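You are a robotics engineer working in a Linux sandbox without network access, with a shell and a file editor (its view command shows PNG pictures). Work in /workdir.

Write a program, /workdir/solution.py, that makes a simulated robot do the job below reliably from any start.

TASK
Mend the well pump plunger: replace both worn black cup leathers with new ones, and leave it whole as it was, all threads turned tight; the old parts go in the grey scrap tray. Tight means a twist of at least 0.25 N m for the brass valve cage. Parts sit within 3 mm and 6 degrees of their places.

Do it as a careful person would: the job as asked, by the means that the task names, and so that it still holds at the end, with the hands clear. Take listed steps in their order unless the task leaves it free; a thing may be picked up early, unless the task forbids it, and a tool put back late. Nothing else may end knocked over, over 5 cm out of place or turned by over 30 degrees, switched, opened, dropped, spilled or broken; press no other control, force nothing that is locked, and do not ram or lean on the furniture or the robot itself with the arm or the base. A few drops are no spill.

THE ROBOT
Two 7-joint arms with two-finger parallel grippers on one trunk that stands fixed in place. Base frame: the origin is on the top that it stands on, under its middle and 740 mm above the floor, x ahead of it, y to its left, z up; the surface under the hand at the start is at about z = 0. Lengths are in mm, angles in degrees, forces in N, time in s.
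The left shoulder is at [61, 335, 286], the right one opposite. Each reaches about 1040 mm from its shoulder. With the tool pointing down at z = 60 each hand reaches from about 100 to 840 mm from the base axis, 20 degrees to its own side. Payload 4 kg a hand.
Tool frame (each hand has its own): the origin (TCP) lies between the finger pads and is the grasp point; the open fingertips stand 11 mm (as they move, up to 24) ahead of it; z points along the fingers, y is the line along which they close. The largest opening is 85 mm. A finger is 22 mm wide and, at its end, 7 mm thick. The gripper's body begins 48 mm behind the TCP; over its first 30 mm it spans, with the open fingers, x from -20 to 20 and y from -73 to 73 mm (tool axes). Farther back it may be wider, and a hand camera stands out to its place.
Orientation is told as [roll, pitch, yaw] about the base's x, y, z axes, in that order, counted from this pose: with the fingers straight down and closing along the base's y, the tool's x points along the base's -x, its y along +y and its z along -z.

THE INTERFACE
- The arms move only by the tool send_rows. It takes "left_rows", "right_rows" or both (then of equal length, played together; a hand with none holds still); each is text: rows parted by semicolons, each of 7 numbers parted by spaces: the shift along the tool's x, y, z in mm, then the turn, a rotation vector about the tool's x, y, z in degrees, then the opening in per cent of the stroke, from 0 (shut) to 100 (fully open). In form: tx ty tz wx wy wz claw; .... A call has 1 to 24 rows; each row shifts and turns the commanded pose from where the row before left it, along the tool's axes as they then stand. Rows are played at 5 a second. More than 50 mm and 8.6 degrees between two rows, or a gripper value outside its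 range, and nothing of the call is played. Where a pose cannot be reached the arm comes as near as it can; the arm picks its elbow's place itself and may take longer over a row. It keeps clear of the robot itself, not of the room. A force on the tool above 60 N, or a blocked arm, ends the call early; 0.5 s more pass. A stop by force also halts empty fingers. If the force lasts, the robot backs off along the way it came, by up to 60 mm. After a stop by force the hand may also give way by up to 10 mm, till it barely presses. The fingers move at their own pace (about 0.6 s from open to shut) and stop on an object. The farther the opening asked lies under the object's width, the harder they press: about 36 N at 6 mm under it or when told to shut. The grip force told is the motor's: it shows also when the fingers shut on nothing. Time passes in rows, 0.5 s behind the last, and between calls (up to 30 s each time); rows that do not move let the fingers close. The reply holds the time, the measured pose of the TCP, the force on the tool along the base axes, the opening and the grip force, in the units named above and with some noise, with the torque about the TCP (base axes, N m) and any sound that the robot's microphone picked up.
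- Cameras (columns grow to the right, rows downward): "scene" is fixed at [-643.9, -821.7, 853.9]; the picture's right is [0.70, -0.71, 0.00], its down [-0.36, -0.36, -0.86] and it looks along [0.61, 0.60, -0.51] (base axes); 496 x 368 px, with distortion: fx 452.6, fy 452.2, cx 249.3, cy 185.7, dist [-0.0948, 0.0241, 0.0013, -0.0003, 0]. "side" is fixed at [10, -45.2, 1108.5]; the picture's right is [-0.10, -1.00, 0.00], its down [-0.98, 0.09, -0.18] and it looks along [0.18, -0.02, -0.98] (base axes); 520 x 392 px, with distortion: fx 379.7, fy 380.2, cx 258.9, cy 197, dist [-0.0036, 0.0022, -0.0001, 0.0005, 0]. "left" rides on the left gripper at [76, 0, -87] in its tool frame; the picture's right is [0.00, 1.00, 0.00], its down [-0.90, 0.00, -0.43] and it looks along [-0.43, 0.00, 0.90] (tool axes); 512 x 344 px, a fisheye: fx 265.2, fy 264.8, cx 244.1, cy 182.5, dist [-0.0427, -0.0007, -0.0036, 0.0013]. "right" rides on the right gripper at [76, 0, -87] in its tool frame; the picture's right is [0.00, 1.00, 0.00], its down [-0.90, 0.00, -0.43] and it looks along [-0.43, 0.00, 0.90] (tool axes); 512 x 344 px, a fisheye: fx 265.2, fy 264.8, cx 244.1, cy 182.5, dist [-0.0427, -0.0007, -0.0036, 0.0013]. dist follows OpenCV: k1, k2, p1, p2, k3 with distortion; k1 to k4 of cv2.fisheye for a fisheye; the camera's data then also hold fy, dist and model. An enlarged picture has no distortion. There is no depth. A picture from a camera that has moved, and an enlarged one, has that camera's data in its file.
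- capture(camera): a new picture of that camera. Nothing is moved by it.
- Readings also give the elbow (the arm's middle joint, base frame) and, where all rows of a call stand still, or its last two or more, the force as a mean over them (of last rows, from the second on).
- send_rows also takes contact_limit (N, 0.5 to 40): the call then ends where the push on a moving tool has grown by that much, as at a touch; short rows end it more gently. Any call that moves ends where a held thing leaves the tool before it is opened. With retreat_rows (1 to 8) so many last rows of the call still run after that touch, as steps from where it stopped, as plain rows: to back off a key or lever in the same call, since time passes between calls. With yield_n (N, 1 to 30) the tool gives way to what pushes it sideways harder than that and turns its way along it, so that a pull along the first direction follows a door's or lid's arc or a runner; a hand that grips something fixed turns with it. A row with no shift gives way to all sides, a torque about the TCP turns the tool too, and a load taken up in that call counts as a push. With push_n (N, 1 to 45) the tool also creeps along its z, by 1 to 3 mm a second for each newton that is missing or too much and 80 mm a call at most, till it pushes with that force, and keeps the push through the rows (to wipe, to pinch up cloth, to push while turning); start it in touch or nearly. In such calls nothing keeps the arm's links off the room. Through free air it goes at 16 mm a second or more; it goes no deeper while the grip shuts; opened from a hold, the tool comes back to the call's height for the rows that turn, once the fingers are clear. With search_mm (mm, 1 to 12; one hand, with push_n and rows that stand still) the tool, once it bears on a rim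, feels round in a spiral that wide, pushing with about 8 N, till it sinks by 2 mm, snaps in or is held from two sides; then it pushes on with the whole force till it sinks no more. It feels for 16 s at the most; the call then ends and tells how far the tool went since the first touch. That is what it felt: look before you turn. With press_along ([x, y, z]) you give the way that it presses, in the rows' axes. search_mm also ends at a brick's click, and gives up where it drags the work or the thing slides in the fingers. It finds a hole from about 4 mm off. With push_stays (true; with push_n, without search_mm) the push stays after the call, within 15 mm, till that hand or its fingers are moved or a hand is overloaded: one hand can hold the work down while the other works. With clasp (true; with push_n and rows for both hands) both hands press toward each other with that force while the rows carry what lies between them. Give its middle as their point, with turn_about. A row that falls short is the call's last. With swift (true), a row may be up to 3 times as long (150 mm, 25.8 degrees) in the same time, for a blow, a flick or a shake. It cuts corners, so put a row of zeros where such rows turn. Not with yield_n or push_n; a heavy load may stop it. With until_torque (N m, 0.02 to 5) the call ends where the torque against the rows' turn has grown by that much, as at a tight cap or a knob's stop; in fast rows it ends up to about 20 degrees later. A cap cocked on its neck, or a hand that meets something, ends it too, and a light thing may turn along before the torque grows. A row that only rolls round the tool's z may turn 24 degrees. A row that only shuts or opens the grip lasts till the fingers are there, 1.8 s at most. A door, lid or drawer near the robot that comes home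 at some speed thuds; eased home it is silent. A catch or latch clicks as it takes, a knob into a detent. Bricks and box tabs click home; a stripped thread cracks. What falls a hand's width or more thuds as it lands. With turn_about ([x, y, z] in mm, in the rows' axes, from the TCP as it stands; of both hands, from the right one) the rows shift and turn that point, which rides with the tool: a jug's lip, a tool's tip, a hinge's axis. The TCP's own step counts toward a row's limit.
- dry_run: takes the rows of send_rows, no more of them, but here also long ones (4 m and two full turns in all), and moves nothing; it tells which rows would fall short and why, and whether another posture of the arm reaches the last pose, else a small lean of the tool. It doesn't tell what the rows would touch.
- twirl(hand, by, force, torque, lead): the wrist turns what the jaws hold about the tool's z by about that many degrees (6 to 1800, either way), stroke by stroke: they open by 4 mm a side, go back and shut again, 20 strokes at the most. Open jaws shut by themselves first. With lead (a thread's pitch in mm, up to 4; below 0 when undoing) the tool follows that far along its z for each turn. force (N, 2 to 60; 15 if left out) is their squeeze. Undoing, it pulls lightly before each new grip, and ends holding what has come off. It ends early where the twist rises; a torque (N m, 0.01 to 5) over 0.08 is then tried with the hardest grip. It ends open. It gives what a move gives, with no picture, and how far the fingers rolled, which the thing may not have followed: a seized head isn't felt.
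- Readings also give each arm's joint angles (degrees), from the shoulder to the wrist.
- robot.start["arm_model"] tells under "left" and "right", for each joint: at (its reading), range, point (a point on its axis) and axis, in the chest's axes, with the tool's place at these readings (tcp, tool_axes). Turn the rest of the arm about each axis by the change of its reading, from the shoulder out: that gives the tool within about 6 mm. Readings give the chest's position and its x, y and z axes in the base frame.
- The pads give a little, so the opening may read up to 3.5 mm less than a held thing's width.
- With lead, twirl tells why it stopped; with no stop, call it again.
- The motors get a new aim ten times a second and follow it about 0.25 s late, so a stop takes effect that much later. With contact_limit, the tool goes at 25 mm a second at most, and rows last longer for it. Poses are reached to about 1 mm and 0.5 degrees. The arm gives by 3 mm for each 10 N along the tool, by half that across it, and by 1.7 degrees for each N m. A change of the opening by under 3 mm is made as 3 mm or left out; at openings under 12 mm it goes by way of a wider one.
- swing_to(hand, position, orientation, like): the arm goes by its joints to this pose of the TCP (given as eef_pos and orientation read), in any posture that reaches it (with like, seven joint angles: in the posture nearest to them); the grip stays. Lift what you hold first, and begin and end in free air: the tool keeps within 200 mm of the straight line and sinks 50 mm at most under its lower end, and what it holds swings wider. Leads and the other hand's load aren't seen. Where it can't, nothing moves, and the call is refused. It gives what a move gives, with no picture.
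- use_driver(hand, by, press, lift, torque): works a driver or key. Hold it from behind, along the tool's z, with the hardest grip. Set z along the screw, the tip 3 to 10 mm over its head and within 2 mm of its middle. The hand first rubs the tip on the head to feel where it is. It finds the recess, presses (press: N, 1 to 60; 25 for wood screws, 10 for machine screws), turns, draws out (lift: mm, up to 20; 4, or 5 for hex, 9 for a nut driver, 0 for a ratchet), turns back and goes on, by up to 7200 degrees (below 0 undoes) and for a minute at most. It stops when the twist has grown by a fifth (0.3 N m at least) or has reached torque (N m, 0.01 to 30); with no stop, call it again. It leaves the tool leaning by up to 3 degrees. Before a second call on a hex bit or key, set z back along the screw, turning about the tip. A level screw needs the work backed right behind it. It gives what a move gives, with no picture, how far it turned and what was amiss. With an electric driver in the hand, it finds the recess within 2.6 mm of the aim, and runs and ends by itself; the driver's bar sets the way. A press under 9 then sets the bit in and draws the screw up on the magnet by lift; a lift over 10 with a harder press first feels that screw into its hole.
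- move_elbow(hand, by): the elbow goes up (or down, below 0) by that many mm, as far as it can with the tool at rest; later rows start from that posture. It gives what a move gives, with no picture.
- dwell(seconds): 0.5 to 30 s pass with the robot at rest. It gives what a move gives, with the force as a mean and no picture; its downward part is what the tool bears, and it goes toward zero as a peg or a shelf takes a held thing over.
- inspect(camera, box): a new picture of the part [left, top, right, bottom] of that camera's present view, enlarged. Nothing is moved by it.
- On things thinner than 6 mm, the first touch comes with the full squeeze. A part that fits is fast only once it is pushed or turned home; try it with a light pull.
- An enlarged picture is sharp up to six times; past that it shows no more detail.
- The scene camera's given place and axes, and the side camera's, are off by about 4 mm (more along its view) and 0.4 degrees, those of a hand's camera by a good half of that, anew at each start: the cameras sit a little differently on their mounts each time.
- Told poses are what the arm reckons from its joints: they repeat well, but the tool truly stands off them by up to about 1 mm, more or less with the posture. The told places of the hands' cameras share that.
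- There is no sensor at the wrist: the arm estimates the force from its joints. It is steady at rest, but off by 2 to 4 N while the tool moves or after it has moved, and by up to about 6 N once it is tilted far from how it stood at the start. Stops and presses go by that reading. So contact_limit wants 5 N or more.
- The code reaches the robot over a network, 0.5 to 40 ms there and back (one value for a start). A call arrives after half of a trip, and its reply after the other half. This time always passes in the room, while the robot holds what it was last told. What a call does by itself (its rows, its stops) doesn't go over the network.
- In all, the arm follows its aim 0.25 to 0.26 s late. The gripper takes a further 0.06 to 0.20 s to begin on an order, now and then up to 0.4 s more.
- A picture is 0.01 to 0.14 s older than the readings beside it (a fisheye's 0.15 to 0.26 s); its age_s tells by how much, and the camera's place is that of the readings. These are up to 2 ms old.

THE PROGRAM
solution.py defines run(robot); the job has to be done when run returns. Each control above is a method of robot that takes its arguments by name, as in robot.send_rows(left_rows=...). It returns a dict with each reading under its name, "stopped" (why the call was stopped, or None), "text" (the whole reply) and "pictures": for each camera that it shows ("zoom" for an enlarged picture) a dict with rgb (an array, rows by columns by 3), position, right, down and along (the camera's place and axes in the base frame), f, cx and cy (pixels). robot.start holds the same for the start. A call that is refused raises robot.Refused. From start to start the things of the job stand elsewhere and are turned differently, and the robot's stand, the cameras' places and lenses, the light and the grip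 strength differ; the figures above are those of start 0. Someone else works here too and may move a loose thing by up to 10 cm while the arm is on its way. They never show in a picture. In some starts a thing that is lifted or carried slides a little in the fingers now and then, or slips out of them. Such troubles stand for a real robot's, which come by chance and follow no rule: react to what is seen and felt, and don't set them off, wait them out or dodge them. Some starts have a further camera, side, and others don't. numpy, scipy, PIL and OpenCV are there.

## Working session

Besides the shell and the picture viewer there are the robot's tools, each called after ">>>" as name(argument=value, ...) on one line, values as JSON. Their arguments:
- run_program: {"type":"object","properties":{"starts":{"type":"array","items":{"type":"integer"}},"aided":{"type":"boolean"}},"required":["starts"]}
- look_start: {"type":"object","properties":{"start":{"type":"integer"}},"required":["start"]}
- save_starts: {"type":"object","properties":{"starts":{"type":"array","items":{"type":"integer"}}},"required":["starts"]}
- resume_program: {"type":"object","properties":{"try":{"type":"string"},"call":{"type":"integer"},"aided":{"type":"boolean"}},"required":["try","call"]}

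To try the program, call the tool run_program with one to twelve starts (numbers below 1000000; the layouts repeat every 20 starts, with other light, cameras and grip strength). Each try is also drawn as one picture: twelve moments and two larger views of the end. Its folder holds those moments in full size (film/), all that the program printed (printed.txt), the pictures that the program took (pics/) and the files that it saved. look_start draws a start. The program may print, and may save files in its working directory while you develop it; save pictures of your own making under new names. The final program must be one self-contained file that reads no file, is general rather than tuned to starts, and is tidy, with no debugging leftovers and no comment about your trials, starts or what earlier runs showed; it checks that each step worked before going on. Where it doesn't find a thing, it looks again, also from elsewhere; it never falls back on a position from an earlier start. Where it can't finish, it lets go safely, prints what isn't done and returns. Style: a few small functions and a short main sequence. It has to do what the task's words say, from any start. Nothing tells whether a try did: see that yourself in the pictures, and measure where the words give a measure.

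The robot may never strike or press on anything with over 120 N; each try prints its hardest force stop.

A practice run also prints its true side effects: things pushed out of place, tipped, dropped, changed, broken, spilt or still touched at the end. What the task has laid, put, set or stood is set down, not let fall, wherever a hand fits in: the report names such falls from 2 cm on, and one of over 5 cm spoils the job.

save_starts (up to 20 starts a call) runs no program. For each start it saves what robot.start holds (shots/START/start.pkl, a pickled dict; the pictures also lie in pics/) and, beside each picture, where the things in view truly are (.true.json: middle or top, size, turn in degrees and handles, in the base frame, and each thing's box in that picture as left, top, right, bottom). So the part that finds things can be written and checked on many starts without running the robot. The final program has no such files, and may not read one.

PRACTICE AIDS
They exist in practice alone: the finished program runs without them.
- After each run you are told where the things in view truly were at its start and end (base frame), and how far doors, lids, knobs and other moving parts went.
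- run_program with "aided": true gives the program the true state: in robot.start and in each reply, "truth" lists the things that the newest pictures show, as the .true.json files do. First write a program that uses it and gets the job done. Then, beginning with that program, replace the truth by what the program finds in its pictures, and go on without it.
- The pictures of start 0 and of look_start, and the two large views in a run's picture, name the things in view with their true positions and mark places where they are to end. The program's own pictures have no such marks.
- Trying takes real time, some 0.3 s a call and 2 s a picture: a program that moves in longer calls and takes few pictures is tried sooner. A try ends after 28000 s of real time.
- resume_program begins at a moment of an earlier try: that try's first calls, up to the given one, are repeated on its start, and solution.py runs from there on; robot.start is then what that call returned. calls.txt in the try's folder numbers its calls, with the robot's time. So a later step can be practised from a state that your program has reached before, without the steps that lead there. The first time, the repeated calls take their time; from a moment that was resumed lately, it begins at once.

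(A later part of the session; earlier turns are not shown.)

>>> run_program(starts=[0,7,9,16], aided=true)

```text
start 0: the program ran to its end; ended at 427 s after 303 calls; force stops 0; side effects: none; picture: runs/009_start0/film.png
truly, at the start (base frame, mm): new tan cup leather middle [100.0, 64.0, 9.0], turned -162.0 degrees; bronze spacer middle [210.0, -50.0, 64.0], turned -90.0 degrees; new tan cup leather middle [396.0, 136.0, 9.0], turned 112.0 degrees; brass valve cage middle [210.0, -50.0, 109.0], turned -90.0 degrees; worn black cup leather middle [210.0, -50.0, 57.0], turned -90.0 degrees; worn black cup leather middle [210.0, -50.0, 84.0], turned -90.0 degrees; well scrap top [220.0, -300.0, 4.0], turned -90.0 degrees; pump plunger leaflet middle [561.0, 25.0, 133.0], turned -95.0 degrees; tallow crock middle [600.0, -510.0, 36.0], turned -90.0 degrees; grey scrap tray middle [220.0, -300.0, 17.0], turned -90.0 degrees; pump cylinder middle [610.0, 400.0, 135.0], turned -90.0 degrees
truly, at the end (base frame, mm): new tan cup leather middle [210.0, -50.0, 56.0], turned -132.0 degrees; bronze spacer middle [210.0, -50.0, 64.0], turned -90.0 degrees; new tan cup leather middle [211.0, -50.0, 84.0], turned 80.0 degrees; brass valve cage middle [210.0, -50.0, 109.0], turned 148.0 degrees; worn black cup leather middle [220.0, -248.0, 13.0], turned -161.0 degrees; worn black cup leather middle [219.0, -310.0, 13.0], turned -161.0 degrees; well scrap top [221.0, -296.0, 4.0], turned -90.0 degrees; grey scrap tray middle [221.0, -296.0, 17.0], turned -90.0 degrees; pump plunger leaflet middle [561.0, 25.0, 133.0], turned -95.0 degrees
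.06] w=44.4 g=0.0 q=[24, 52, -80, 106, 54, 73, 48] 
l back     t=410.6 p=[210.0, -50.1, 150.9] o=[0.1, 0.1, -168.0] F=[0.3, -0.4, -2.0] M=[0.0, 0.12, 0.0] w=44.4 g=0.0 q=[106, 32, 56, 109, -32, 56, -48] 
l grip     t=412.2 p=[210.0, -50.0, 150.7] o=[0.1, 0.2, -168.5] F=[0.4, -0.2, -1.7] M=[-0.17, -0.14, 0.04] w=26.0 g=35.7 q=[106, 32, 55, 109, -32, 56, -48] 
l press    t=412.9 p=[210.0, -50.0, 150.7] o=[0.1, 0.1, -168.5] F=[-1.0, 1.0, 2.7] M=[0.16, -0.02, 0.09] w=26.0 g=35.7 q=[106, 32, 55, 109, -32, 56, -48] 
l screw    t=415.6 p=[210.2, -50.0, 150.1] o=[-0.4, -0.6, 11.5] F=[-2.9, 1.7, -1.6] M=[0.02, -0.26, 0.25] w=26.0 g=35.2 q=[24, 52, -80, 106, 55, 72, 48] 
      TRUTH new tan cup leather [([210.0, -50.0, 56.0], -132.0, 0), ([211.0, -50.0, 84.0], 80.0, 0)]
      TRUTH brass valve cage [([210.0, -50.0, 109.0], 162.0, 0)]
l go       t=416.8 p=[210.1, -49.9, 151.1] o=[0.0, -0.3, 11.4] F=[-0.5, -0.5, -2.3] M=[0.09, -0.11, 0.05] w=44.4 g=0.1 q=[24, 52, -80, 106, 55, 73, 48] 
l back     t=419.7 p=[210.7, -50.7, 150.9] o=[0.1, 0.1, -168.5] F=[0.1, 1.4, -1.5] M=[-0.16, 0.01, 0.11] w=44.4 g=0.2 q=[106, 32, 55, 109, -32, 56, -48] 
l grip     t=420.8 p=[210.6, -50.1, 150.7] o=[-0.2, 0.1, -168.5] F=[0.2, 1.0, -0.9] M=[-0.09, 0.06, 0.11] w=26.0 g=28.6 q=[106, 32, 55, 108, -32, 56, -48] 
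l press    t=421.5 p=[210.6, -50.1, 150.7] o=[-0.1, 0.2, -168.5] F=[-0.5, 1.6, 2.4] M=[0.05, 0.06, 0.14] w=26.0 g=28.7 q=[106, 32, 55, 108, -32, 56, -48] 
l screw    t=422.5 p=[210.4, -50.1, 150.3] o=[-0.2, 0.3, -179.9] F=[0.4, 0.6, -0.9] M=[-0.15, 0.14, -0.13] w=26.4 g=30.4 q=[101, 29, 46, 108, -26, 53, -43] ['stopped in row 2 (left hand): the torque grew by the amount asked; the commanded pose is now the measured one']
l tight    t=423.2 p=[210.3, -50.1, 150.3] o=[-0.3, 0.4, 178.8] F=[0.3, 0.8, -0.2] M=[-0.21, 0.1, 0.21] w=26.0 g=29.1 q=[101, 29, 46, 108, -25, 53, -42] 
l tight    t=423.9 p=[210.6, -50.1, 150.3] o=[-0.2, 0.4, 177.6] F=[0.5, 0.5, -0.7] M=[-0.18, 0.11, 0.65] w=26.0 g=28.6 q=[100, 29, 45, 108, -25, 53, -41] 
l grip     t=424.9 p=[210.3, -50.2, 151.2] o=[-0.2, 0.4, 176.2] F=[0.1, 0.4, -0.6] M=[-0.05, -0.02, -0.1] w=44.4 g=0.1 q=[100, 29, 45, 108, -25, 53, -40] 
l go       t=425.9 p=[210.0, -50.5, 201.0] o=[-0.2, 0.4, 176.2] F=[-1.2, 0.6, -1.9] M=[-0.08, -0.2, -0.09] w=44.4 g=0.1 q=[102, 24, 47, 104, -20, 60, -44] 
l zoom     t=427.0 p=[210.2, -50.5, 200.6] o=[-0.2, 0.4, 176.2] F=[-1.1, 0.6, -2.0] M=[-0.1, -0.19, -0.11] w=44.4 g=0.0 q=[102, 24, 47, 104, -20, 60, -44]

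start 7: the program ran to its end; ended at 461 s after 331 calls; force stops 0; side effects: none; picture: runs/009_start7/film.png
truly, at the start (base frame, mm): new tan cup leather middle [299.0, 141.0, 9.0], turned 88.0 degrees; bronze spacer middle [210.0, 50.0, 64.0], turned -90.0 degrees; new tan cup leather middle [67.0, 218.0, 9.0], turned 104.0 degrees; brass valve cage middle [210.0, 50.0, 109.0], turned -90.0 degrees; worn black cup leather middle [210.0, 50.0, 57.0], turned -90.0 degrees; worn black cup leather middle [210.0, 50.0, 84.0], turned -90.0 degrees; well scrap top [220.0, -200.0, 4.0], turned -90.0 degrees; pump plunger leaflet middle [570.0, -48.0, 133.0], turned -94.0 degrees; grey scrap tray middle [220.0, -200.0, 17.0], turned -90.0 degrees; pump cylinder middle [610.0, 500.0, 135.0], turned -90.0 degrees
truly, at the end (base frame, mm): new tan cup leather middle [210.0, 49.0, 56.0], turned -14.0 degrees; bronze spacer middle [211.0, 50.0, 64.0], turned -91.0 degrees; new tan cup leather middle [210.0, 49.0, 84.0], turned 57.0 degrees; brass valve cage middle [210.0, 50.0, 109.0], turned -24.0 degrees; worn black cup leather middle [221.0, -154.0, 13.0], turned -166.0 degrees; worn black cup leather middle [221.0, -205.0, 13.0], turned -169.0 degrees; well scrap top [221.0, -196.0, 4.0], turned -90.0 degrees; grey scrap tray middle [221.0, -196.0, 17.0], turned -90.0 degrees; pump plunger leaflet middle [570.0, -48.0, 133.0], turned -94.0 degrees
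F=[1.3, 0.3, 0.3] M=[-0.07, 0.19, -0.01] w=44.3 g=0.1 q=[97, 17, 44, 125, -17, 44, -60] 
l grip     t=445.9 p=[210.2, 50.4, 150.4] o=[0.2, 0.3, -161.9] F=[1.3, -0.3, 0.5] M=[-0.1, 0.16, -0.04] w=25.9 g=26.9 q=[97, 17, 44, 124, -17, 44, -60] 
l press    t=446.6 p=[210.2, 50.3, 150.4] o=[0.2, 0.3, -161.9] F=[1.0, 0.6, 3.5] M=[0.0, 0.0, -0.05] w=25.9 g=27.7 q=[97, 17, 44, 124, -17, 44, -60] 
l screw    t=449.3 p=[209.8, 50.3, 149.6] o=[-0.7, -0.4, 18.5] F=[-1.7, -0.4, 2.4] M=[-0.23, 0.1, 0.14] w=25.9 g=27.7 q=[8, 47, -88, 122, 53, 67, 40] 
      TRUTH new tan cup leather [([210.0, 49.0, 56.0], -14.0, 0), ([210.0, 49.0, 84.0], 57.0, 0)]
      TRUTH brass valve cage [([210.0, 50.0, 109.0], -11.0, 0)]
l go       t=450.6 p=[210.6, 50.7, 150.7] o=[-0.2, -0.2, 17.9] F=[0.4, -0.5, 0.5] M=[0.05, 0.05, -0.01] w=44.3 g=0.0 q=[8, 47, -88, 122, 53, 68, 41] 
l back     t=453.4 p=[210.4, 50.0, 150.5] o=[0.2, 0.4, -161.7] F=[0.7, 0.3, -0.3] M=[-0.06, 0.09, -0.01] w=44.3 g=0.0 q=[97, 17, 44, 124, -17, 44, -61] 
l grip     t=454.4 p=[210.0, 50.3, 150.4] o=[0.2, 0.3, -161.7] F=[-1.0, -0.5, -0.6] M=[-0.32, 0.11, -0.21] w=25.9 g=27.5 q=[97, 17, 44, 125, -17, 44, -61] 
l press    t=455.1 p=[210.0, 50.3, 150.4] o=[0.2, 0.3, -161.7] F=[-0.8, 0.6, 2.0] M=[-0.12, -0.15, 0.12] w=25.9 g=27.8 q=[97, 17, 44, 125, -17, 44, -61] 
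l screw    t=456.0 p=[210.0, 50.1, 150.1] o=[-0.2, 0.3, -170.2] F=[1.4, -1.9, -0.7] M=[0.28, 0.15, -0.08] w=25.9 g=28.5 q=[92, 16, 38, 124, -14, 44, -55] ['stopped in row 2 (left hand): the torque grew by the amount asked; the commanded pose is now the measured one']
l tight    t=456.8 p=[210.1, 50.2, 150.1] o=[0.0, 0.4, -171.1] F=[0.4, -0.1, 0.1] M=[0.02, 0.13, 0.46] w=25.9 g=27.7 q=[92, 16, 38, 124, -14, 43, -55] 
l tight    t=457.5 p=[210.2, 50.3, 150.1] o=[0.0, 0.4, -173.0] F=[0.3, 0.0, -0.4] M=[-0.04, 0.17, 0.48] w=25.9 g=27.8 q=[92, 16, 37, 124, -14, 43, -53] 
l tight    t=458.2 p=[210.3, 50.3, 150.1] o=[0.0, 0.4, -174.9] F=[0.0, -0.2, -0.2] M=[-0.1, 0.13, 0.71] w=25.9 g=27.8 q=[92, 16, 36, 124, -13, 43, -52] 
l grip     t=459.4 p=[210.3, 50.3, 150.0] o=[0.0, 0.4, -175.9] F=[0.8, -0.2, -0.4] M=[-0.02, 0.09, 0.01] w=44.3 g=0.1 q=[91, 16, 36, 124, -13, 43, -50] 
l go       t=460.3 p=[210.0, 50.6, 200.9] o=[0.2, 0.4, -175.9] F=[1.1, -1.8, -1.0] M=[0.24, 0.15, -0.01] w=44.3 g=0.1 q=[94, 10, 38, 120, -7, 53, -57] 
l zoom     t=461.4 p=[209.7, 50.9, 200.5] o=[0.0, 0.4, -175.9] F=[1.3, -2.0, -0.9] M=[0.23, 0.2, -0.01] w=44.3 g=0.1 q=[94, 10, 38, 119, -7, 53, -57]

start 9: the program ran to its end; ended at 291 s after 214 calls; force stops 1, the hardest at 60 N; side effects: none; picture: runs/009_start9/film.png
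truly, at the start (base frame, mm): new tan cup leather middle [101.0, 115.0, 9.0], turned 85.0 degrees; bronze spacer middle [210.0, 50.0, 64.0], turned -90.0 degrees; new tan cup leather middle [181.0, 324.0, 9.0], turned 49.0 degrees; brass valve cage middle [210.0, 50.0, 109.0], turned -90.0 degrees; worn black cup leather middle [210.0, 50.0, 57.0], turned -90.0 degrees; worn black cup leather middle [210.0, 50.0, 84.0], turned -90.0 degrees; well scrap top [220.0, -200.0, 4.0], turned -90.0 degrees; pump cylinder middle [610.0, 500.0, 135.0], turned -90.0 degrees; pump plunger leaflet middle [577.0, 167.0, 133.0], turned -85.0 degrees
truly, at the end (base frame, mm): new tan cup leather middle [211.0, 51.0, 57.0], turned 73.0 degrees; bronze spacer middle [210.0, 50.0, 64.0], turned -90.0 degrees; new tan cup leather middle [201.0, 184.0, 9.0], turned -5.0 degrees; brass valve cage middle [340.0, 12.0, 29.0], turned 180.0 degrees; worn black cup leather middle [219.0, -150.0, 13.0], turned -177.0 degrees; worn black cup leather middle [219.0, -204.0, 13.0], turned -170.0 degrees; well scrap top [220.0, -196.0, 4.0], turned -90.0 degrees; grey scrap tray middle [220.0, -196.0, 17.0], turned -90.0 degrees; pump plunger leaflet middle [577.0, 167.0, 133.0], turned -85.0 degrees
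.0, 78.1] F=[1.3, -0.7, -2.4] M=[0.07, 0.06, -0.16] w=65.1 g=0.1 q=[49, 10, -14, 118, 3, 52, 37] ['stops so far: 1, the hardest at 60 N']
l go       t=277.3 p=[188.5, 317.2, 199.6] o=[0.1, -30.2, 135.2] F=[-0.2, -2.4, 1.5] M=[0.46, -0.25, 0.0] w=65.1 g=0.2 q=[31, 8, 5, 130, 9, 71, 13] ['stops so far: 1, the hardest at 60 N']
   dry every row is in reach
l view     t=278.3 p=[188.7, 316.8, 199.4] o=[-0.1, -30.2, 135.0] F=[-0.3, -2.4, 1.5] M=[0.46, -0.26, -0.01] w=65.1 g=0.1 q=[31, 8, 4, 130, 9, 71, 13] ['stops so far: 1, the hardest at 60 N']
l go       t=279.7 p=[189.0, 317.0, 88.8] o=[-0.1, -30.1, 135.2] F=[-0.1, -4.0, 1.5] M=[0.57, -0.22, -0.08] w=65.1 g=0.0 q=[32, 27, 7, 139, 10, 43, 11] ['stops so far: 1, the hardest at 60 N']
l zoom     t=280.7 p=[189.0, 316.8, 89.3] o=[-0.1, -29.9, 135.2] F=[-0.1, -3.9, 1.4] M=[0.53, -0.24, -0.04] w=65.1 g=0.1 q=[32, 27, 7, 139, 10, 43, 11] ['stops so far: 1, the hardest at 60 N']
l go       t=281.7 p=[188.6, 317.1, 48.7] o=[-0.1, -30.1, 135.2] F=[-0.4, -2.2, 1.1] M=[0.27, -0.18, -0.12] w=65.1 g=0.1 q=[32, 35, 7, 140, 10, 34, 9] ['stops so far: 1, the hardest at 60 N']
l settle   t=282.4 p=[189.0, 316.2, 49.9] o=[-0.1, -29.9, 135.2] F=[-0.4, -2.5, 1.4] M=[0.4, -0.22, -0.18] w=65.1 g=0.2 q=[32, 35, 7, 140, 10, 34, 9] ['stops so far: 1, the hardest at 60 N']
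l settle   t=283.1 p=[188.9, 316.2, 49.8] o=[-0.1, -29.9, 134.6] F=[0.0, -2.6, 1.4] M=[0.33, -0.06, -0.22] w=65.1 g=0.1 q=[33, 35, 7, 140, 10, 34, 9] ['stops so far: 1, the hardest at 60 N']
l go       t=284.7 p=[188.2, 316.6, 24.4] o=[-0.1, -30.0, 134.7] F=[-0.6, -2.5, 2.2] M=[0.24, -0.15, -0.11] w=65.1 g=0.0 q=[33, 40, 7, 141, 11, 28, 8] ['stops so far: 1, the hardest at 60 N']
l grip     t=286.3 p=[188.1, 316.6, 24.4] o=[-0.1, -30.0, 134.7] F=[-0.6, -2.4, 2.3] M=[0.22, -0.16, -0.1] w=50.7 g=32.9 q=[33, 40, 7, 141, 11, 28, 8] ['stops so far: 1, the hardest at 60 N']
l lift     t=288.0 p=[187.9, 317.1, 140.7] o=[-0.1, -30.0, 134.7] F=[0.5, -2.2, -0.8] M=[0.43, -0.11, -0.16] w=50.7 g=33.3 q=[32, 17, 6, 136, 10, 56, 12] ['stops so far: 1, the hardest at 60 N']
      TRUTH new tan cup leather [([211.0, 51.0, 57.0], 73.0, 0), ([181.0, 324.0, 125.0], 49.0, 0)]
l go       t=290.6 p=[200.3, 75.7, 139.2] o=[0.1, -30.0, 69.0] F=[0.2, -0.6, -0.6] M=[0.15, -0.2, -0.01] w=42.1 g=0.0 q=[67, 31, -15, 110, 23, 69, 15] ['heard: thud', 'stops so far: 1, the hardest at 60 N', 'stopped in row 11 (left hand): the held thing left the tool; the commanded pose is now the measured one']

start 16: the program ran to its end; ended at 175 s after 101 calls; force stops 0; side effects: well worn is still touched; picture: runs/009_start16/film.png
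truly, at the start (base frame, mm): new tan cup leather middle [276.0, 34.0, 9.0], turned -126.0 degrees; bronze spacer middle [310.0, -100.0, 64.0], turned -90.0 degrees; new tan cup leather middle [312.0, 127.0, 9.0], turned -40.0 degrees; brass valve cage middle [310.0, -100.0, 109.0], turned -90.0 degrees; worn black cup leather middle [310.0, -100.0, 57.0], turned -90.0 degrees; worn black cup leather middle [310.0, -100.0, 84.0], turned -90.0 degrees; well scrap top [320.0, -350.0, 4.0], turned -90.0 degrees; grey scrap tray middle [320.0, -350.0, 17.0], turned -90.0 degrees; pump plunger leaflet middle [571.0, -14.0, 133.0], turned -86.0 degrees
truly, at the end (base frame, mm): new tan cup leather middle [276.0, 34.0, 9.0], turned -126.0 degrees; bronze spacer middle [310.0, -100.0, 64.0], turned -90.0 degrees; new tan cup leather middle [312.0, 127.0, 9.0], turned -40.0 degrees; brass valve cage middle [200.0, -22.0, 29.0], turned -15.0 degrees; worn black cup leather middle [310.0, -100.0, 57.0], turned -90.0 degrees; worn black cup leather middle [318.0, -340.0, 122.0], turned 0.0 degrees; well scrap top [320.0, -350.0, 4.0], turned -90.0 degrees; grey scrap tray middle [320.0, -350.0, 17.0], turned -90.0 degrees; pump plunger leaflet middle [571.0, -14.0, 133.0], turned -86.0 degrees
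-32, 36, 68] ["stopped in row 4 (left hand): the force on the tool changed by as much as was asked; the commanded pose now lies on the row's line, as far along as th"]
l grip     t=159.0 p=[199.4, -20.8, 68.7] o=[-0.1, -0.1, 75.3] F=[-0.3, -1.9, 2.7] M=[0.3, -0.33, 0.18] w=44.4 g=0.0 q=[93, 34, 35, 119, -32, 36, 68] 
      TRUTH brass valve cage [([200.0, -22.0, 29.0], -15.0, 0)]
l go       t=160.0 p=[199.7, -20.3, 129.3] o=[-0.1, 0.0, 75.2] F=[-0.6, -0.7, 1.7] M=[0.18, -0.13, 0.04] w=44.4 g=0.0 q=[97, 27, 40, 116, -24, 46, 61] 
l zoom     t=161.0 p=[199.9, -20.2, 129.0] o=[-0.1, -0.1, 75.3] F=[0.1, -0.1, 1.4] M=[0.16, -0.05, 0.02] w=44.4 g=0.1 q=[97, 27, 40, 116, -24, 46, 61] 
l go       t=162.0 p=[200.2, -19.5, 169.8] o=[-0.1, 0.0, 75.3] F=[0.2, 0.8, 0.7] M=[-0.04, -0.06, -0.04] w=65.6 g=0.2 q=[101, 22, 44, 113, -20, 52, 58] 
l go       t=163.5 p=[310.9, -100.1, 169.7] o=[0.2, -0.3, 80.2] F=[-0.6, -0.5, 2.0] M=[0.04, -0.1, 0.14] w=65.6 g=0.2 q=[85, 37, 42, 89, -26, 64, 62] 
l zoom     t=164.5 p=[310.2, -100.0, 170.0] o=[0.1, -0.2, 80.1] F=[-0.4, 0.1, 2.0] M=[-0.09, -0.02, 0.14] w=65.6 g=0.1 q=[85, 37, 42, 89, -26, 64, 62] 
l go       t=165.5 p=[310.7, -99.5, 112.9] o=[0.2, -0.3, 80.1] F=[1.0, 0.7, 1.9] M=[-0.05, -0.08, 0.24] w=65.6 g=0.1 q=[83, 42, 39, 93, -30, 57, 65] 
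l settle   t=166.2 p=[309.2, -99.8, 114.4] o=[0.1, 0.4, 80.2] F=[0.6, 0.6, 0.8] M=[-0.06, 0.11, 0.06] w=65.6 g=0.1 q=[83, 41, 39, 94, -30, 56, 66] 
l settle   t=166.9 p=[310.1, -100.8, 114.1] o=[-0.3, 0.0, 80.1] F=[0.6, -0.7, 1.6] M=[0.19, 0.22, 0.13] w=65.6 g=0.1 q=[84, 41, 39, 93, -30, 56, 65] 
l go       t=168.1 p=[310.0, -100.4, 99.5] o=[-0.2, 0.1, 80.1] F=[0.7, -0.2, 2.5] M=[0.05, 0.11, 0.44] w=65.6 g=0.1 q=[83, 42, 38, 94, -31, 54, 66] 
l grip     t=169.7 p=[310.0, -100.5, 99.7] o=[-0.2, 0.1, 80.1] F=[-0.6, -0.2, 1.7] M=[0.08, -0.19, 0.33] w=50.3 g=38.0 q=[83, 42, 38, 94, -30, 54, 66] 
l lift     t=171.1 p=[310.5, -100.1, 139.3] o=[-0.2, 0.1, 80.1] F=[0.7, -1.3, 0.8] M=[0.12, 0.07, 0.06] w=50.3 g=37.9 q=[84, 39, 41, 92, -28, 60, 64] 
      TRUTH worn black cup leather [([310.0, -100.0, 57.0], -90.0, 0), ([311.0, -100.0, 125.0], -90.0, 1)]
tray [ 320. -362.    4.] 740.9549581452303
l go       t=174.7 p=[319.4, -340.6, 138.6] o=[0.2, 0.2, 172.4] F=[-1.1, -0.4, 0.2] M=[0.0, -0.48, 0.24] w=50.0 g=37.4 q=[70, 76, 64, 3, -63, 103, -60] ['left hand out of reach, approached as far as the arm can: row 13 (row 13: joint 4 at its end (1 is at the shoulder); short by 22.0 mm and 8.0 degrees)']
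```

```bash
cd /workdir; ls runs
```

```text
002_start0
003_start6
004_start0
005_start0
006_start0
007_start0
008_start10
009_start0
009_start16
009_start7
009_start9
```

```bash
cd /workdir && ls && cat dev/core1.py
```

```text
dev
last.sh
mont.py
pics
runs
shots
solution.py
start0
summ.py
import numpy as np, cv2, time
from scipy.spatial.transform import Rotation
UP=np.array([0.,0,1])
DOWN=np.diag([-1.,1,-1])
UPPER,FORE,HAND=420.8,314.3,309.5
CAMERA=np.array([76.,0,-87])
PITCH=1.8
def wrap(a,span=360): return (a+span/2)%span-span/2
def turn(axis,deg): return Rotation.from_euler(axis,deg,degrees=True).as_matrix()
def attitude(yaw,lean=0): return turn('z',yaw)@DOWN@turn('y',lean)
def yaw_of(R): return np.degrees(np.arctan2(-R[0,1],R[1,1]))
def tip(w): return np.interp(w,[0,26,40,48,60,72,85],[24.3,23.7,22.5,21.3,19,15.7,11])
def project(pic,P):
    d=np.asarray(P,float)-pic['position']
    x,y,z=d@pic['right'],d@pic['down'],d@pic['along']
    if pic.get('model')=='fisheye':
        r=np.hypot(x,y)+1e-9; th=np.arctan2(r,z)
        z=r/(th*np.polyval([*pic['dist'][::-1],1],th**2))
    return np.stack([pic['cx']+pic['f']*x/z,pic['cy']+pic.get('fy',pic['f'])*y/z],-1)
class Hand:
    def __init__(s,robot,name):
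        s.robot,s.name=robot,name
        s.side=1 if name=='left' else -1
        s.shoulder=np.array([60.,330*s.side,286])
        s.lens=dict(robot.start['pictures'][name]) if name in robot.start['pictures'] else dict(robot.capture(camera=name)['pictures'][name])
        s.read(robot.start,'init')
        s.aim,s.axes=s.p,s.R
        s.claw=min(85,s.opening)
    def read(s,r,tag=''):
        s.reply=r; g=lambda k:r[s.name+'_'+k]
        s.p=np.array(g('eef_pos'),float); s.R=turn('xyz',g('orientation'))@DOWN
        s.opening=g('opening'); s.force=np.array(g('wrist_force')); s.twist=g('moment')[2]
        extra=[l[:150] for l in r['text'].split('\n') if not l.startswith(('left_','right_','t:','chest','left joints','right joints'))]
        print(f"{s.name[0]} {tag:8s} t={r['t']} p={g('eef_pos')} o={g('orientation')} F={g('wrist_force')} M={g('moment')} w={g('opening')} g={g('grasp_force')} q={[round(v) for v in g('joint angles')]} {extra or ''}")
    def azimuth(s,p): return np.degrees(np.arctan2(p[1]-s.shoulder[1],p[0]-s.shoulder[0]))
    def yaw_for(s,p,wrist=40): return s.azimuth(p)+s.side*(180-wrist)
    def wrist_for(s,p,R): return wrap(180+s.side*(s.azimuth(p-HAND*R[:,2])-yaw_of(R)))
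    def span(s,p,R): return np.linalg.norm(p-HAND*R[:,2]-s.shoulder)
    def posture(s,p,R):
        d=p-HAND*R[:,2]-s.shoulder; L=np.clip(np.linalg.norm(d),250,730)
        elbow=np.degrees(np.arccos((L*L-UPPER**2-FORE**2)/(2*UPPER*FORE)))
        lift=np.degrees(np.arctan2(np.hypot(*d[:2]),d[2])-np.arccos((UPPER**2+L*L-FORE**2)/(2*UPPER*L)))
        return [float(v) for v in (-s.side*s.azimuth(d+s.shoulder),lift,0,elbow,0,min(115,180-lift-elbow),s.wrist_for(p,R))]
    def send(s,rows,tag='',**kw):
        r=s.robot.send_rows(**{s.name+'_rows':'; '.join(' '.join(f'{v:.3f}' for v in row) for row in rows)},**kw)
        s.read(r,tag); return not r['stopped'] and 'out of reach' not in r['text']
    def rows_to(s,p,R,step):
        lean=Rotation.from_matrix(turn('z',-yaw_of(R))@R@(turn('z',-yaw_of(s.axes))@s.axes).T).as_rotvec()
        spin=wrap(yaw_of(R)-yaw_of(s.axes))
        free=wrap(s.azimuth(p-HAND*R[:,2])-s.azimuth(s.aim-HAND*s.axes[:,2]))-s.side*(s.wrist_for(p,R)-s.wrist_for(s.aim,s.axes))
        spin+=360*round((free-spin)/360)
        n=int(max(1,np.ceil(np.linalg.norm(p-s.aim)/step),np.ceil(np.hypot(spin,np.degrees(np.linalg.norm(lean)))/8.2)))
        rows,last=[],s.axes
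        for k in np.arange(1,n+1)/n:
            now=turn('z',yaw_of(s.axes)+k*spin)@Rotation.from_rotvec(k*lean).as_matrix()@turn('z',-yaw_of(s.axes))@s.axes
            rows.append([*(last.T@(p-s.aim)/n),*Rotation.from_matrix(last.T@now).as_rotvec(degrees=True),s.claw/0.85]); last=now
        return rows
    def go(s,p,R=None,step=35,tag='go',**kw):
        p=np.array(p,float); R=s.axes if R is None else R
        rows=s.rows_to(p,R,step)
        done=all(s.send(rows[i:i+24],tag,**kw) for i in range(0,len(rows),24))
        s.aim,s.axes=(p,R) if done else (s.p,R if np.allclose(R,s.axes) else s.R)
        return done
    def settle(s):
        for _ in range(2):
            p,R=s.aim,s.axes
            if np.linalg.norm(p-s.p)<0.35 and Rotation.from_matrix(R.T@s.R).magnitude()<0.005: break
            s.go(2*p-s.p,R@s.R.T@R,tag='settle'); s.aim,s.axes=p,R
    def swing(s,p,R):
        p=np.array(p,float)
        s.read(s.robot.swing_to(hand=s.name,position=p.tolist(),orientation=Rotation.from_matrix(R@DOWN).as_euler('xyz',degrees=True).tolist(),like=s.posture(p,R)),'swing')
        s.aim,s.axes=p,R
    def grip(s,mm):
        s.claw=mm; s.send([[0]*6+[mm/0.85]],'grip')
    def roll(s,deg,lead=0,step=24,tag='roll',**kw):
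        n=int(np.ceil(abs(deg)/step))
        done=s.send([[0,0,lead*deg/360/n,0,0,deg/n,s.claw/0.85]]*n,tag,**kw)
        s.aim=s.aim+s.axes[:,2]*lead*deg/360; s.axes=s.axes@turn('z',deg)
        if not done: s.aim[2]=s.p[2]; s.axes=attitude(yaw_of(s.R))
        return done
    def reaches(s,p):
        row=[*(s.axes.T@(p-s.aim)),0,0,0,s.claw/0.85]
        t=s.robot.dry_run(**{s.name+'_rows':' '.join(f'{v:.2f}' for v in row)})['text']
        print('   dry',t[:200]); return 'fall short' not in t
    def view(s):
        s.read(s.robot.dwell(seconds=0.5),'view')
        return s.robot.capture(camera=s.name)['pictures'][s.name]
    def zoom(s,P,radius):
        s.read(s.robot.dwell(seconds=0.5),'zoom')
        local=s.R.T@(np.asarray(P,float)-s.p)
        lens=dict(s.lens,position=CAMERA,right=np.array([0,1.,0]),down=np.array([-.902,0,-.4315]),along=np.array([-.4315,0,.902]))
        (u,v),h=project(lens,local),lens['f']*radius/np.linalg.norm(local-CAMERA)
        H,W=lens['rgb'].shape[:2]
        return s.robot.inspect(camera=s.name,box=[int(max(0,u-h)),int(max(0,v-h)),int(min(W,u+h)),int(min(H,v+h))])['pictures']['zoom']
    def park(s):
        if s.aim[2]<330: s.go([*s.aim[:2],330],step=48)
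        p=np.array([300.,400*s.side,500])
        s.swing(p,attitude(s.yaw_for(p,60)))
def disc(xy,r,h):
    a=np.linspace(0,2*np.pi,int(r*0.8)+4,endpoint=False)
    return np.vstack([np.c_[xy[0]+k*r*np.cos(a),xy[1]+k*r*np.sin(a),np.full(len(a),h)] for k in (1,.5)])
def slab(xy,size,h,yaw=0):
    g=np.stack(np.meshgrid(*[np.linspace(-v/2,v/2,int(v/8)+2) for v in size]),-1).reshape(-1,2)@turn('z',yaw)[:2,:2].T+xy
    return np.c_[g,np.full(len(g),h)]
ROBOT=np.vstack([disc((0,0),50,60),slab((0,0),(170,60),115),disc((0,0),30,600),disc((60,330),55,200),disc((60,-330),55,200),disc((60,330),65,400),disc((60,-330),65,400)])
def clearance(p,R,w,cols):
    balls=[(0,0,-75,36),(0,0,-120,46),(0,0,-180,48),(0,0,-240,50),(0,0,-310,62),(78,0,-92,26),(55,25,-175,32),(55,-25,-175,32)]
    for s in (1,-1): balls+=[(6,s*(w/2+3),tip(w)-5,6),(-6,s*(w/2+3),tip(w)-5,6),(0,s*(w/2+5),0,11),(0,s*(w/2+14),-25,17),(0,s*(w/2+10),-55,22)]
    b=np.array(balls); c=p+b[:,:3]@R.T
    d=c[:,None]-cols[None]; d[...,2]=np.maximum(d[...,2],0)
    return (np.linalg.norm(d,axis=2)-b[:,3:]).min()
```

```bash
cd /workdir && cat dev/aid1.py; cat dev/off.py; cat mont.py; cat last.sh
```

```text
WIDTH={'new':50.8,'old':50.8,'spacer':40.7,'cage':26.0}
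GRIP={'new':23,'old':23,'spacer':37,'cage':64}
TALL={'new':17,'old':17,'spacer':24,'cage':58}
NAMES={'new':'new tan','old':'worn black','spacer':'bronze','cage':'brass'}
class Job:
    def __init__(s,robot):
        s.robot=robot; s.hands=[Hand(robot,'left'),Hand(robot,'right')]; s.active=None; s.known={}
        s.see(robot.start)
    def see(s,r):
        by={}
        for t in r['truth']: by.setdefault(t['name'],[]).append(t)
        for k,v in by.items():
            old=s.known.get(k,[])
            if len(v)<len(old): v=v+[max(old,key=lambda o:np.linalg.norm(np.subtract(o['centre'],v[0]['centre'])))]
            if 'centre' in v[0] and sorted(map(str,[t['centre'] for t in v]))!=sorted(map(str,[t['centre'] for t in old])): print('      TRUTH',k,[(t['centre'],t['yaw'],t['tilt']) for t in v])
            s.known[k]=v
    def things(s,key): return [t for k,v in s.known.items() if key in k for t in v]
    def cols(s,skip=None):
        out=[ROBOT,slab(s.c,(90,140),12),slab(s.c,(50,100),34),disc(s.c,26,140)]
        for t in s.things('scrap tray'): out.append(slab(t['centre'][:2],(120,170),36,t['yaw']+90))
        for t in s.things('leaflet'):
            n=turn('z',t['yaw']+90)[:2,0]
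            for d in (0,20,40,60,80,100,120): out.append(slab(np.array(t['centre'][:2])+n*(d-96),(1,420),20+2.1*d,t['yaw']+90))
        for k in NAMES:
            for t in s.things(NAMES[k]):
                if skip is None or np.linalg.norm(np.array(t['centre'][:2])-skip[:2])>20: out.append(disc(t['centre'][:2],25,t['foot_top_z'][1]))
        return np.vstack(out)
    def use(s,h):
        if s.active not in (None,h): s.active.park()
        s.active=h
    def over(s,h,p,R,z=200):
        if s.active is not h or h.aim[2]>400:
            s.use(h); h.swing([*p[:2],330],R)
        else:
            if h.aim[2]<z-1: h.go([*h.aim[:2],z])
        return h.go([*p[:2],z],R)
    def plans(s,base,kind,hands,leans=(0,15,-15,30,-30),yaws=None,w=None):
        cols=s.cols(base); cols=cols[np.hypot(*(cols[:,:2]-base[:2]).T)<300]; out=[]
        for h in hands:
            for lean in leans:
                for yaw in (np.arange(0,360,15) if yaws is None else yaws):
                    R=attitude(yaw,lean)
                    a=np.radians(lean)
                    p=base+UP*(GRIP[kind]-21+11*abs(np.sin(a))*.8)-21*R[:,2]
                    wr=h.wrist_for(p,R)
                    if not 255<h.span(p,R)<715 or not -110<wr<135: continue
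                    cl=clearance(p,R,w or WIDTH[kind]+14,cols)
                    out.append((min(cl,25)-0.04*abs(wr-40)-0.4*abs(lean)-3*(h.name=='right'),cl,h,p,R,yaw,lean))
        return sorted(out,key=lambda o:-o[0])
    def spot(s,h):
        cols=s.cols(); best=[]
        for x in np.arange(-200,201,15):
            for y in np.arange(-250,251,15):
                p=np.array([s.c[0]+x,s.c[1]+y,40.])
                if not 290<h.span(p,DOWN)<660: continue
                d=(np.hypot(*(cols[:,:2]-p[:2]).T)-np.minimum(cols[:,2],140)*.35).min()
                best.append((min(d,60)-0.05*np.hypot(x,y),d,p[0],p[1]))
        print('spot',max(best)); return np.array([*max(best)[2:],0.])
    def lower(s,h,z,tag):
        if h.aim[2]>z+14: h.go([*h.aim[:2],z+8])
        h.go([*h.aim[:2],z-6],step=2,tag=tag,contact_limit=6)
    def put(s,h,base,kind,w):
        off=h.R.T@(s.base-s.gp)
        _,cl,_,p,R,yaw,lean=s.plans(base,kind,[h],leans=(0,),w=w)[0]
        if not s.over(h,p,R,h.aim[2]) or not s.held(h,kind): return False
        if not h.go([*p[:2],p[2]+45]) or not s.held(h,kind): return False
        h.zoom(h.p-20*UP,45)
        s.lower(h,p[2],'setdown'); h.grip(w); s.see(h.reply); h.go([*p[:2],p[2]+65]); h.zoom(base+10*UP,50); s.see(h.reply)
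        return True
    def held(s,h,kind):
        s.see(h.reply)
        ok=abs(h.opening-WIDTH[kind])<2.5
        if not ok:
            print('LOST',kind); h.grip(85); h.go([*h.aim[:2],250]); h.view(); s.robot.capture(camera='side'); s.see(s.robot.dwell(seconds=2))
        return ok
    def off_stem(s,h,kind,z):
        R=attitude(h.yaw_for(s.c)); p=np.array([*s.c,z+GRIP[kind]])
        h.claw=WIDTH[kind]+14
        s.over(h,p,R,170); h.zoom([*s.c,z+15],45)
        h.go([*s.c,p[2]+15]); h.settle(); h.go(p,step=5,contact_limit=10); h.grip(WIDTH[kind]-9)
        s.base,s.gp=np.array([*s.c,z]),h.p
        h.go([*s.c,116+GRIP[kind]],step=10,tag='lift')
        return s.held(h,kind)
    def pick(s,kind,hands,which):
        for attempt in range(4):
            s.see(s.robot.dwell(seconds=0.5))
            t=which(s.things(NAMES[kind])); base=np.array([*t['centre'][:2],0.])
            if t['tilt']>20: print('TIPPED',t); return None
            yaws=t['yaw']+90+np.arange(0,360,60) if kind=='cage' else None
            for sc,cl,h,p,R,yaw,lean in s.plans(base,kind,hands,yaws=yaws,leans=(0,) if kind!='new' else (0,15,-15,30,-30))[:6]:
                print('plan',h.name,yaw,lean,round(cl,1),round(h.wrist_for(p,R)))
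                h.claw=WIDTH[kind]+14
                if s.over(h,p,R,200) and h.reaches(p): break
            else: return None
            h.view(); s.see(h.reply)
            h.go(p+65*UP); h.zoom(base+10*UP,50); s.see(h.reply)
            t2=which(s.things(NAMES[kind]))
            if np.linalg.norm(np.subtract(t2['centre'],t['centre']))>2: print('MOVED'); continue
            h.go(p+25*UP); h.settle(); ok=h.go(p,step=5,contact_limit=8); s.see(h.reply)
            if ok: h.grip(WIDTH[kind]-9)
            if not ok or abs(h.opening-WIDTH[kind])>2.5: print('MISSED'); h.grip(WIDTH[kind]+14); h.go(p+100*UP); continue
            s.base,s.gp,s.lean=base,h.p,lean
            h.go(p+116*UP,step=20,tag='lift')
            if s.held(h,kind): return h
    def on_stem(s,h,kind,z,err=(0,0)):
        off=h.axes.T@(s.base-s.gp)
        R=attitude(h.yaw_for(s.c),s.lean)
        if s.lean: R=max((attitude(y,s.lean) for y in range(0,360,15)),key=lambda R:-abs(h.wrist_for(np.array([*s.c,100]),R)-40)-1000*(not 265<h.span(np.array([*s.c,70]),R)<700))
        p=np.array([*(s.c+err),114])-R@off
        if not h.go(p,R,step=25) or not s.held(h,kind): return False
        h.settle(); h.zoom(h.p+R@off+15*UP,50)
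        if not s.held(h,kind): return False
        h.go(p-(114-z+3)*UP,step=4,tag='insert',contact_limit=8); s.see(h.reply)
        print('   seat error',round((h.p+R@off)[2]-z,1))
        return True
    def release(s,h,kind,z):
        h.grip(WIDTH[kind]+14); h.go([*h.aim[:2],170]); h.zoom([*s.c,z+15],45); s.see(h.reply)
    def unscrew(s,h):
        yaw=60*round(h.yaw_for(s.c,-55)/60) if h.side<0 else 60*round(h.yaw_for(s.c,115)/60)
        yaw=60*round((h.yaw_for(s.c,30)-90)/60)
        h.claw=44; s.over(h,np.array([*s.c,144]),attitude(yaw),175); h.settle(); h.go([*s.c,144],step=5,contact_limit=10)
        for i in range(16):
            h.grip(17); h.roll(-180,PITCH,tag='undo'); s.see(h.reply)
            z=h.p[2]
            if i>6:
                h.go(h.aim+4*UP,tag='pull')
                if h.p[2]-z>2: break
            h.claw=44; h.go([*s.c,z]); h.roll(180,tag='back')
        s.base,s.gp=np.array([*s.c,h.p[2]-64]),h.p
        h.go([*s.c,116+64],step=10,tag='lift')
        return s.held(h,'cage')
    def screw(s,h):
        top=h.p[2]
        for i in range(16):
            z=h.p[2]; h.claw=44; h.go([*s.c,z])
            back=wrap(h.yaw_for(s.c,30)+90-yaw_of(h.axes)) if i==0 else 180
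            if i==0: h.go([*s.c,z],attitude(yaw_of(h.axes)+60*round(back/60)))
            else: h.roll(-180,tag='back')
            h.grip(17); h.go([*s.c,z-1.2],tag='press')
            slow=z<top-6.8
            if not slow: ok=h.roll(180,PITCH,tag='screw',until_torque=0.3)
            else: ok=h.roll(180,PITCH,step=7.5,tag='screw',until_torque=0.3)
            s.see(h.reply)
            if not ok: break
        for i in range(6):
            h.roll(2,tag='tight')
            if abs(h.twist)>0.6: break
        h.grip(44); h.go([*s.c,200]); h.zoom([*s.c,110],45); s.see(h.reply)
def run(robot):
    j=Job(robot); L,R=j.hands
    j.c=np.array(j.things('brass')[0]['centre'][:2])
    for h in j.hands:
        h.go([*h.aim[:2],max(h.aim[2],380)]); h.park()
    for h in (R,L):
        j.use(h)
        p=np.array([270,90*h.side,400.]); h.swing(p,attitude(90*h.side,10)); h.view(); j.see(h.reply)
        for wr in (-50,130,40):
            h.go([*j.c,200],attitude(h.yaw_for(j.c,wr))); h.zoom([*j.c,130],30)
    if not j.unscrew(L): return
    if not j.put(L,j.spot(L),'cage',44): return
    tray=lambda k:np.array([*j.things('scrap tray')[0]['centre'][:2],4.])+turn('z',j.things('scrap tray')[0]['yaw']+90)@[0,k,0]
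    def scrap(z,k):
        if not j.off_stem(L,'old',z): return False
        keep=j.known.pop('grey scrap tray'); j.known['grey scrap tray']=keep
        base=tray(k); print('tray',base,L.span(base+23*UP,DOWN))
        yaw=min((0,180),key=lambda y:abs(L.wrist_for(base,attitude(y))-20))
        if not L.go([*base[:2],L.aim[2]],attitude(yaw),step=25) or not j.held(L,'old'): return False
        L.view(); j.see(L.reply)
        if np.linalg.norm(tray(k)-base)>2: print('TRAY MOVED'); base=tray(k); L.go([*base[:2],L.aim[2]])
        L.go([*base[:2],70]); j.lower(L,27,'setdown'); L.grip(60); L.go([*base[:2],170]); L.view(); j.see(L.reply)
        return True
    if not scrap(76,-12): return
    if not j.off_stem(L,'spacer',52) or not j.put(L,j.spot(L),'spacer',54): return
    if not scrap(48,48): return
    loose=lambda ts:min([t for t in ts if t['centre'][2]<40],key=lambda t:np.linalg.norm(np.array(t['centre'][:2])-j.c))
    for kind,z in (('new',48),('spacer',52),('new',76),('cage',88)):
        h=j.pick(kind,j.hands if kind=='new' else [L],loose)
        if h is None or not j.on_stem(h,kind,z): return
        if kind!='cage': j.release(h,kind,z)
    j.screw(h)
import sys,json,numpy as np,cv2
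sys.path.insert(0,'/workdir/dev')
from lib0 import *
from PIL import Image
def load(f):
    f=f.replace('.png','').replace('.json','')
    d=json.load(open(f+'.json'))
    d={k:(np.array(v) if isinstance(v,list) else v) for k,v in d.items()}
    d['rgb']=np.array(Image.open(f+'.png').convert('RGB')); return d
def ray(pic,uv):
    uv=np.atleast_2d(uv).astype(float)
    x=(uv[:,0]-pic['cx'])/pic['f']; y=(uv[:,1]-pic['cy'])/pic['f']
    return x[:,None]*pic['right']+y[:,None]*pic['down']+pic['along']
def hit(pic,uv,z):
    d=ray(pic,uv); return pic['position']+d*((z-pic['position'][2])/d[:,2])[:,None]
def rect(pic,c,z,half,res):
    g=np.arange(-half,half+1e-6,res); X,Y=np.meshgrid(c[0]-g,c[1]-g,indexing='ij')
    uv=project(pic,np.c_[X.ravel(),Y.ravel(),np.full(X.size,z)]).astype(np.float32).reshape(*X.shape,2)
    return cv2.remap(pic['rgb'],uv[...,0],uv[...,1],cv2.INTER_LINEAR)
def draw(pic,circles,scale=2,gamma=0.7):
    im=cv2.resize((255*(pic['rgb']/255.)**gamma).astype(np.uint8),None,fx=scale,fy=scale,interpolation=cv2.INTER_CUBIC)
    a=np.linspace(0,2*np.pi,48,endpoint=False)
    for (x,y,z,r) in circles:
        uv=(project(pic,np.c_[x+r*np.cos(a),y+r*np.sin(a),np.full(len(a),z)])+0.5)*scale-0.5
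        for p in uv: cv2.circle(im,(int(round(p[0]*16)),int(round(p[1]*16))),16,(0,255,0),-1,cv2.LINE_AA,4)
    return im
import sys
from PIL import Image
def mont(files,out,cols=2,scale=1.0):
    ims=[Image.open(f).convert('RGB') for f in files]
    ims=[i.resize((int(i.width*scale),int(i.height*scale)),Image.LANCZOS) for i in ims]
    w=max(i.width for i in ims);h=max(i.height for i in ims)
    rows=(len(ims)+cols-1)//cols
    m=Image.new('RGB',(cols*w,rows*h))
    for k,i in enumerate(ims): m.paste(i,((k%cols)*w,(k//cols)*h))
    m.save(out)
if __name__=='__main__':
    mont(sys.argv[4:],sys.argv[1],int(sys.argv[2]),float(sys.argv[3]))
d=$(ls -d runs/* | tail -1); echo $d; cat $d/printed.txt | sed -e "s/\"[a-z]* joints allow a turn about the tool's z of: \[[-0-9., ]*\]\"//" | grep -v '^ *\[\]$' | grep -v '^zoom'
```

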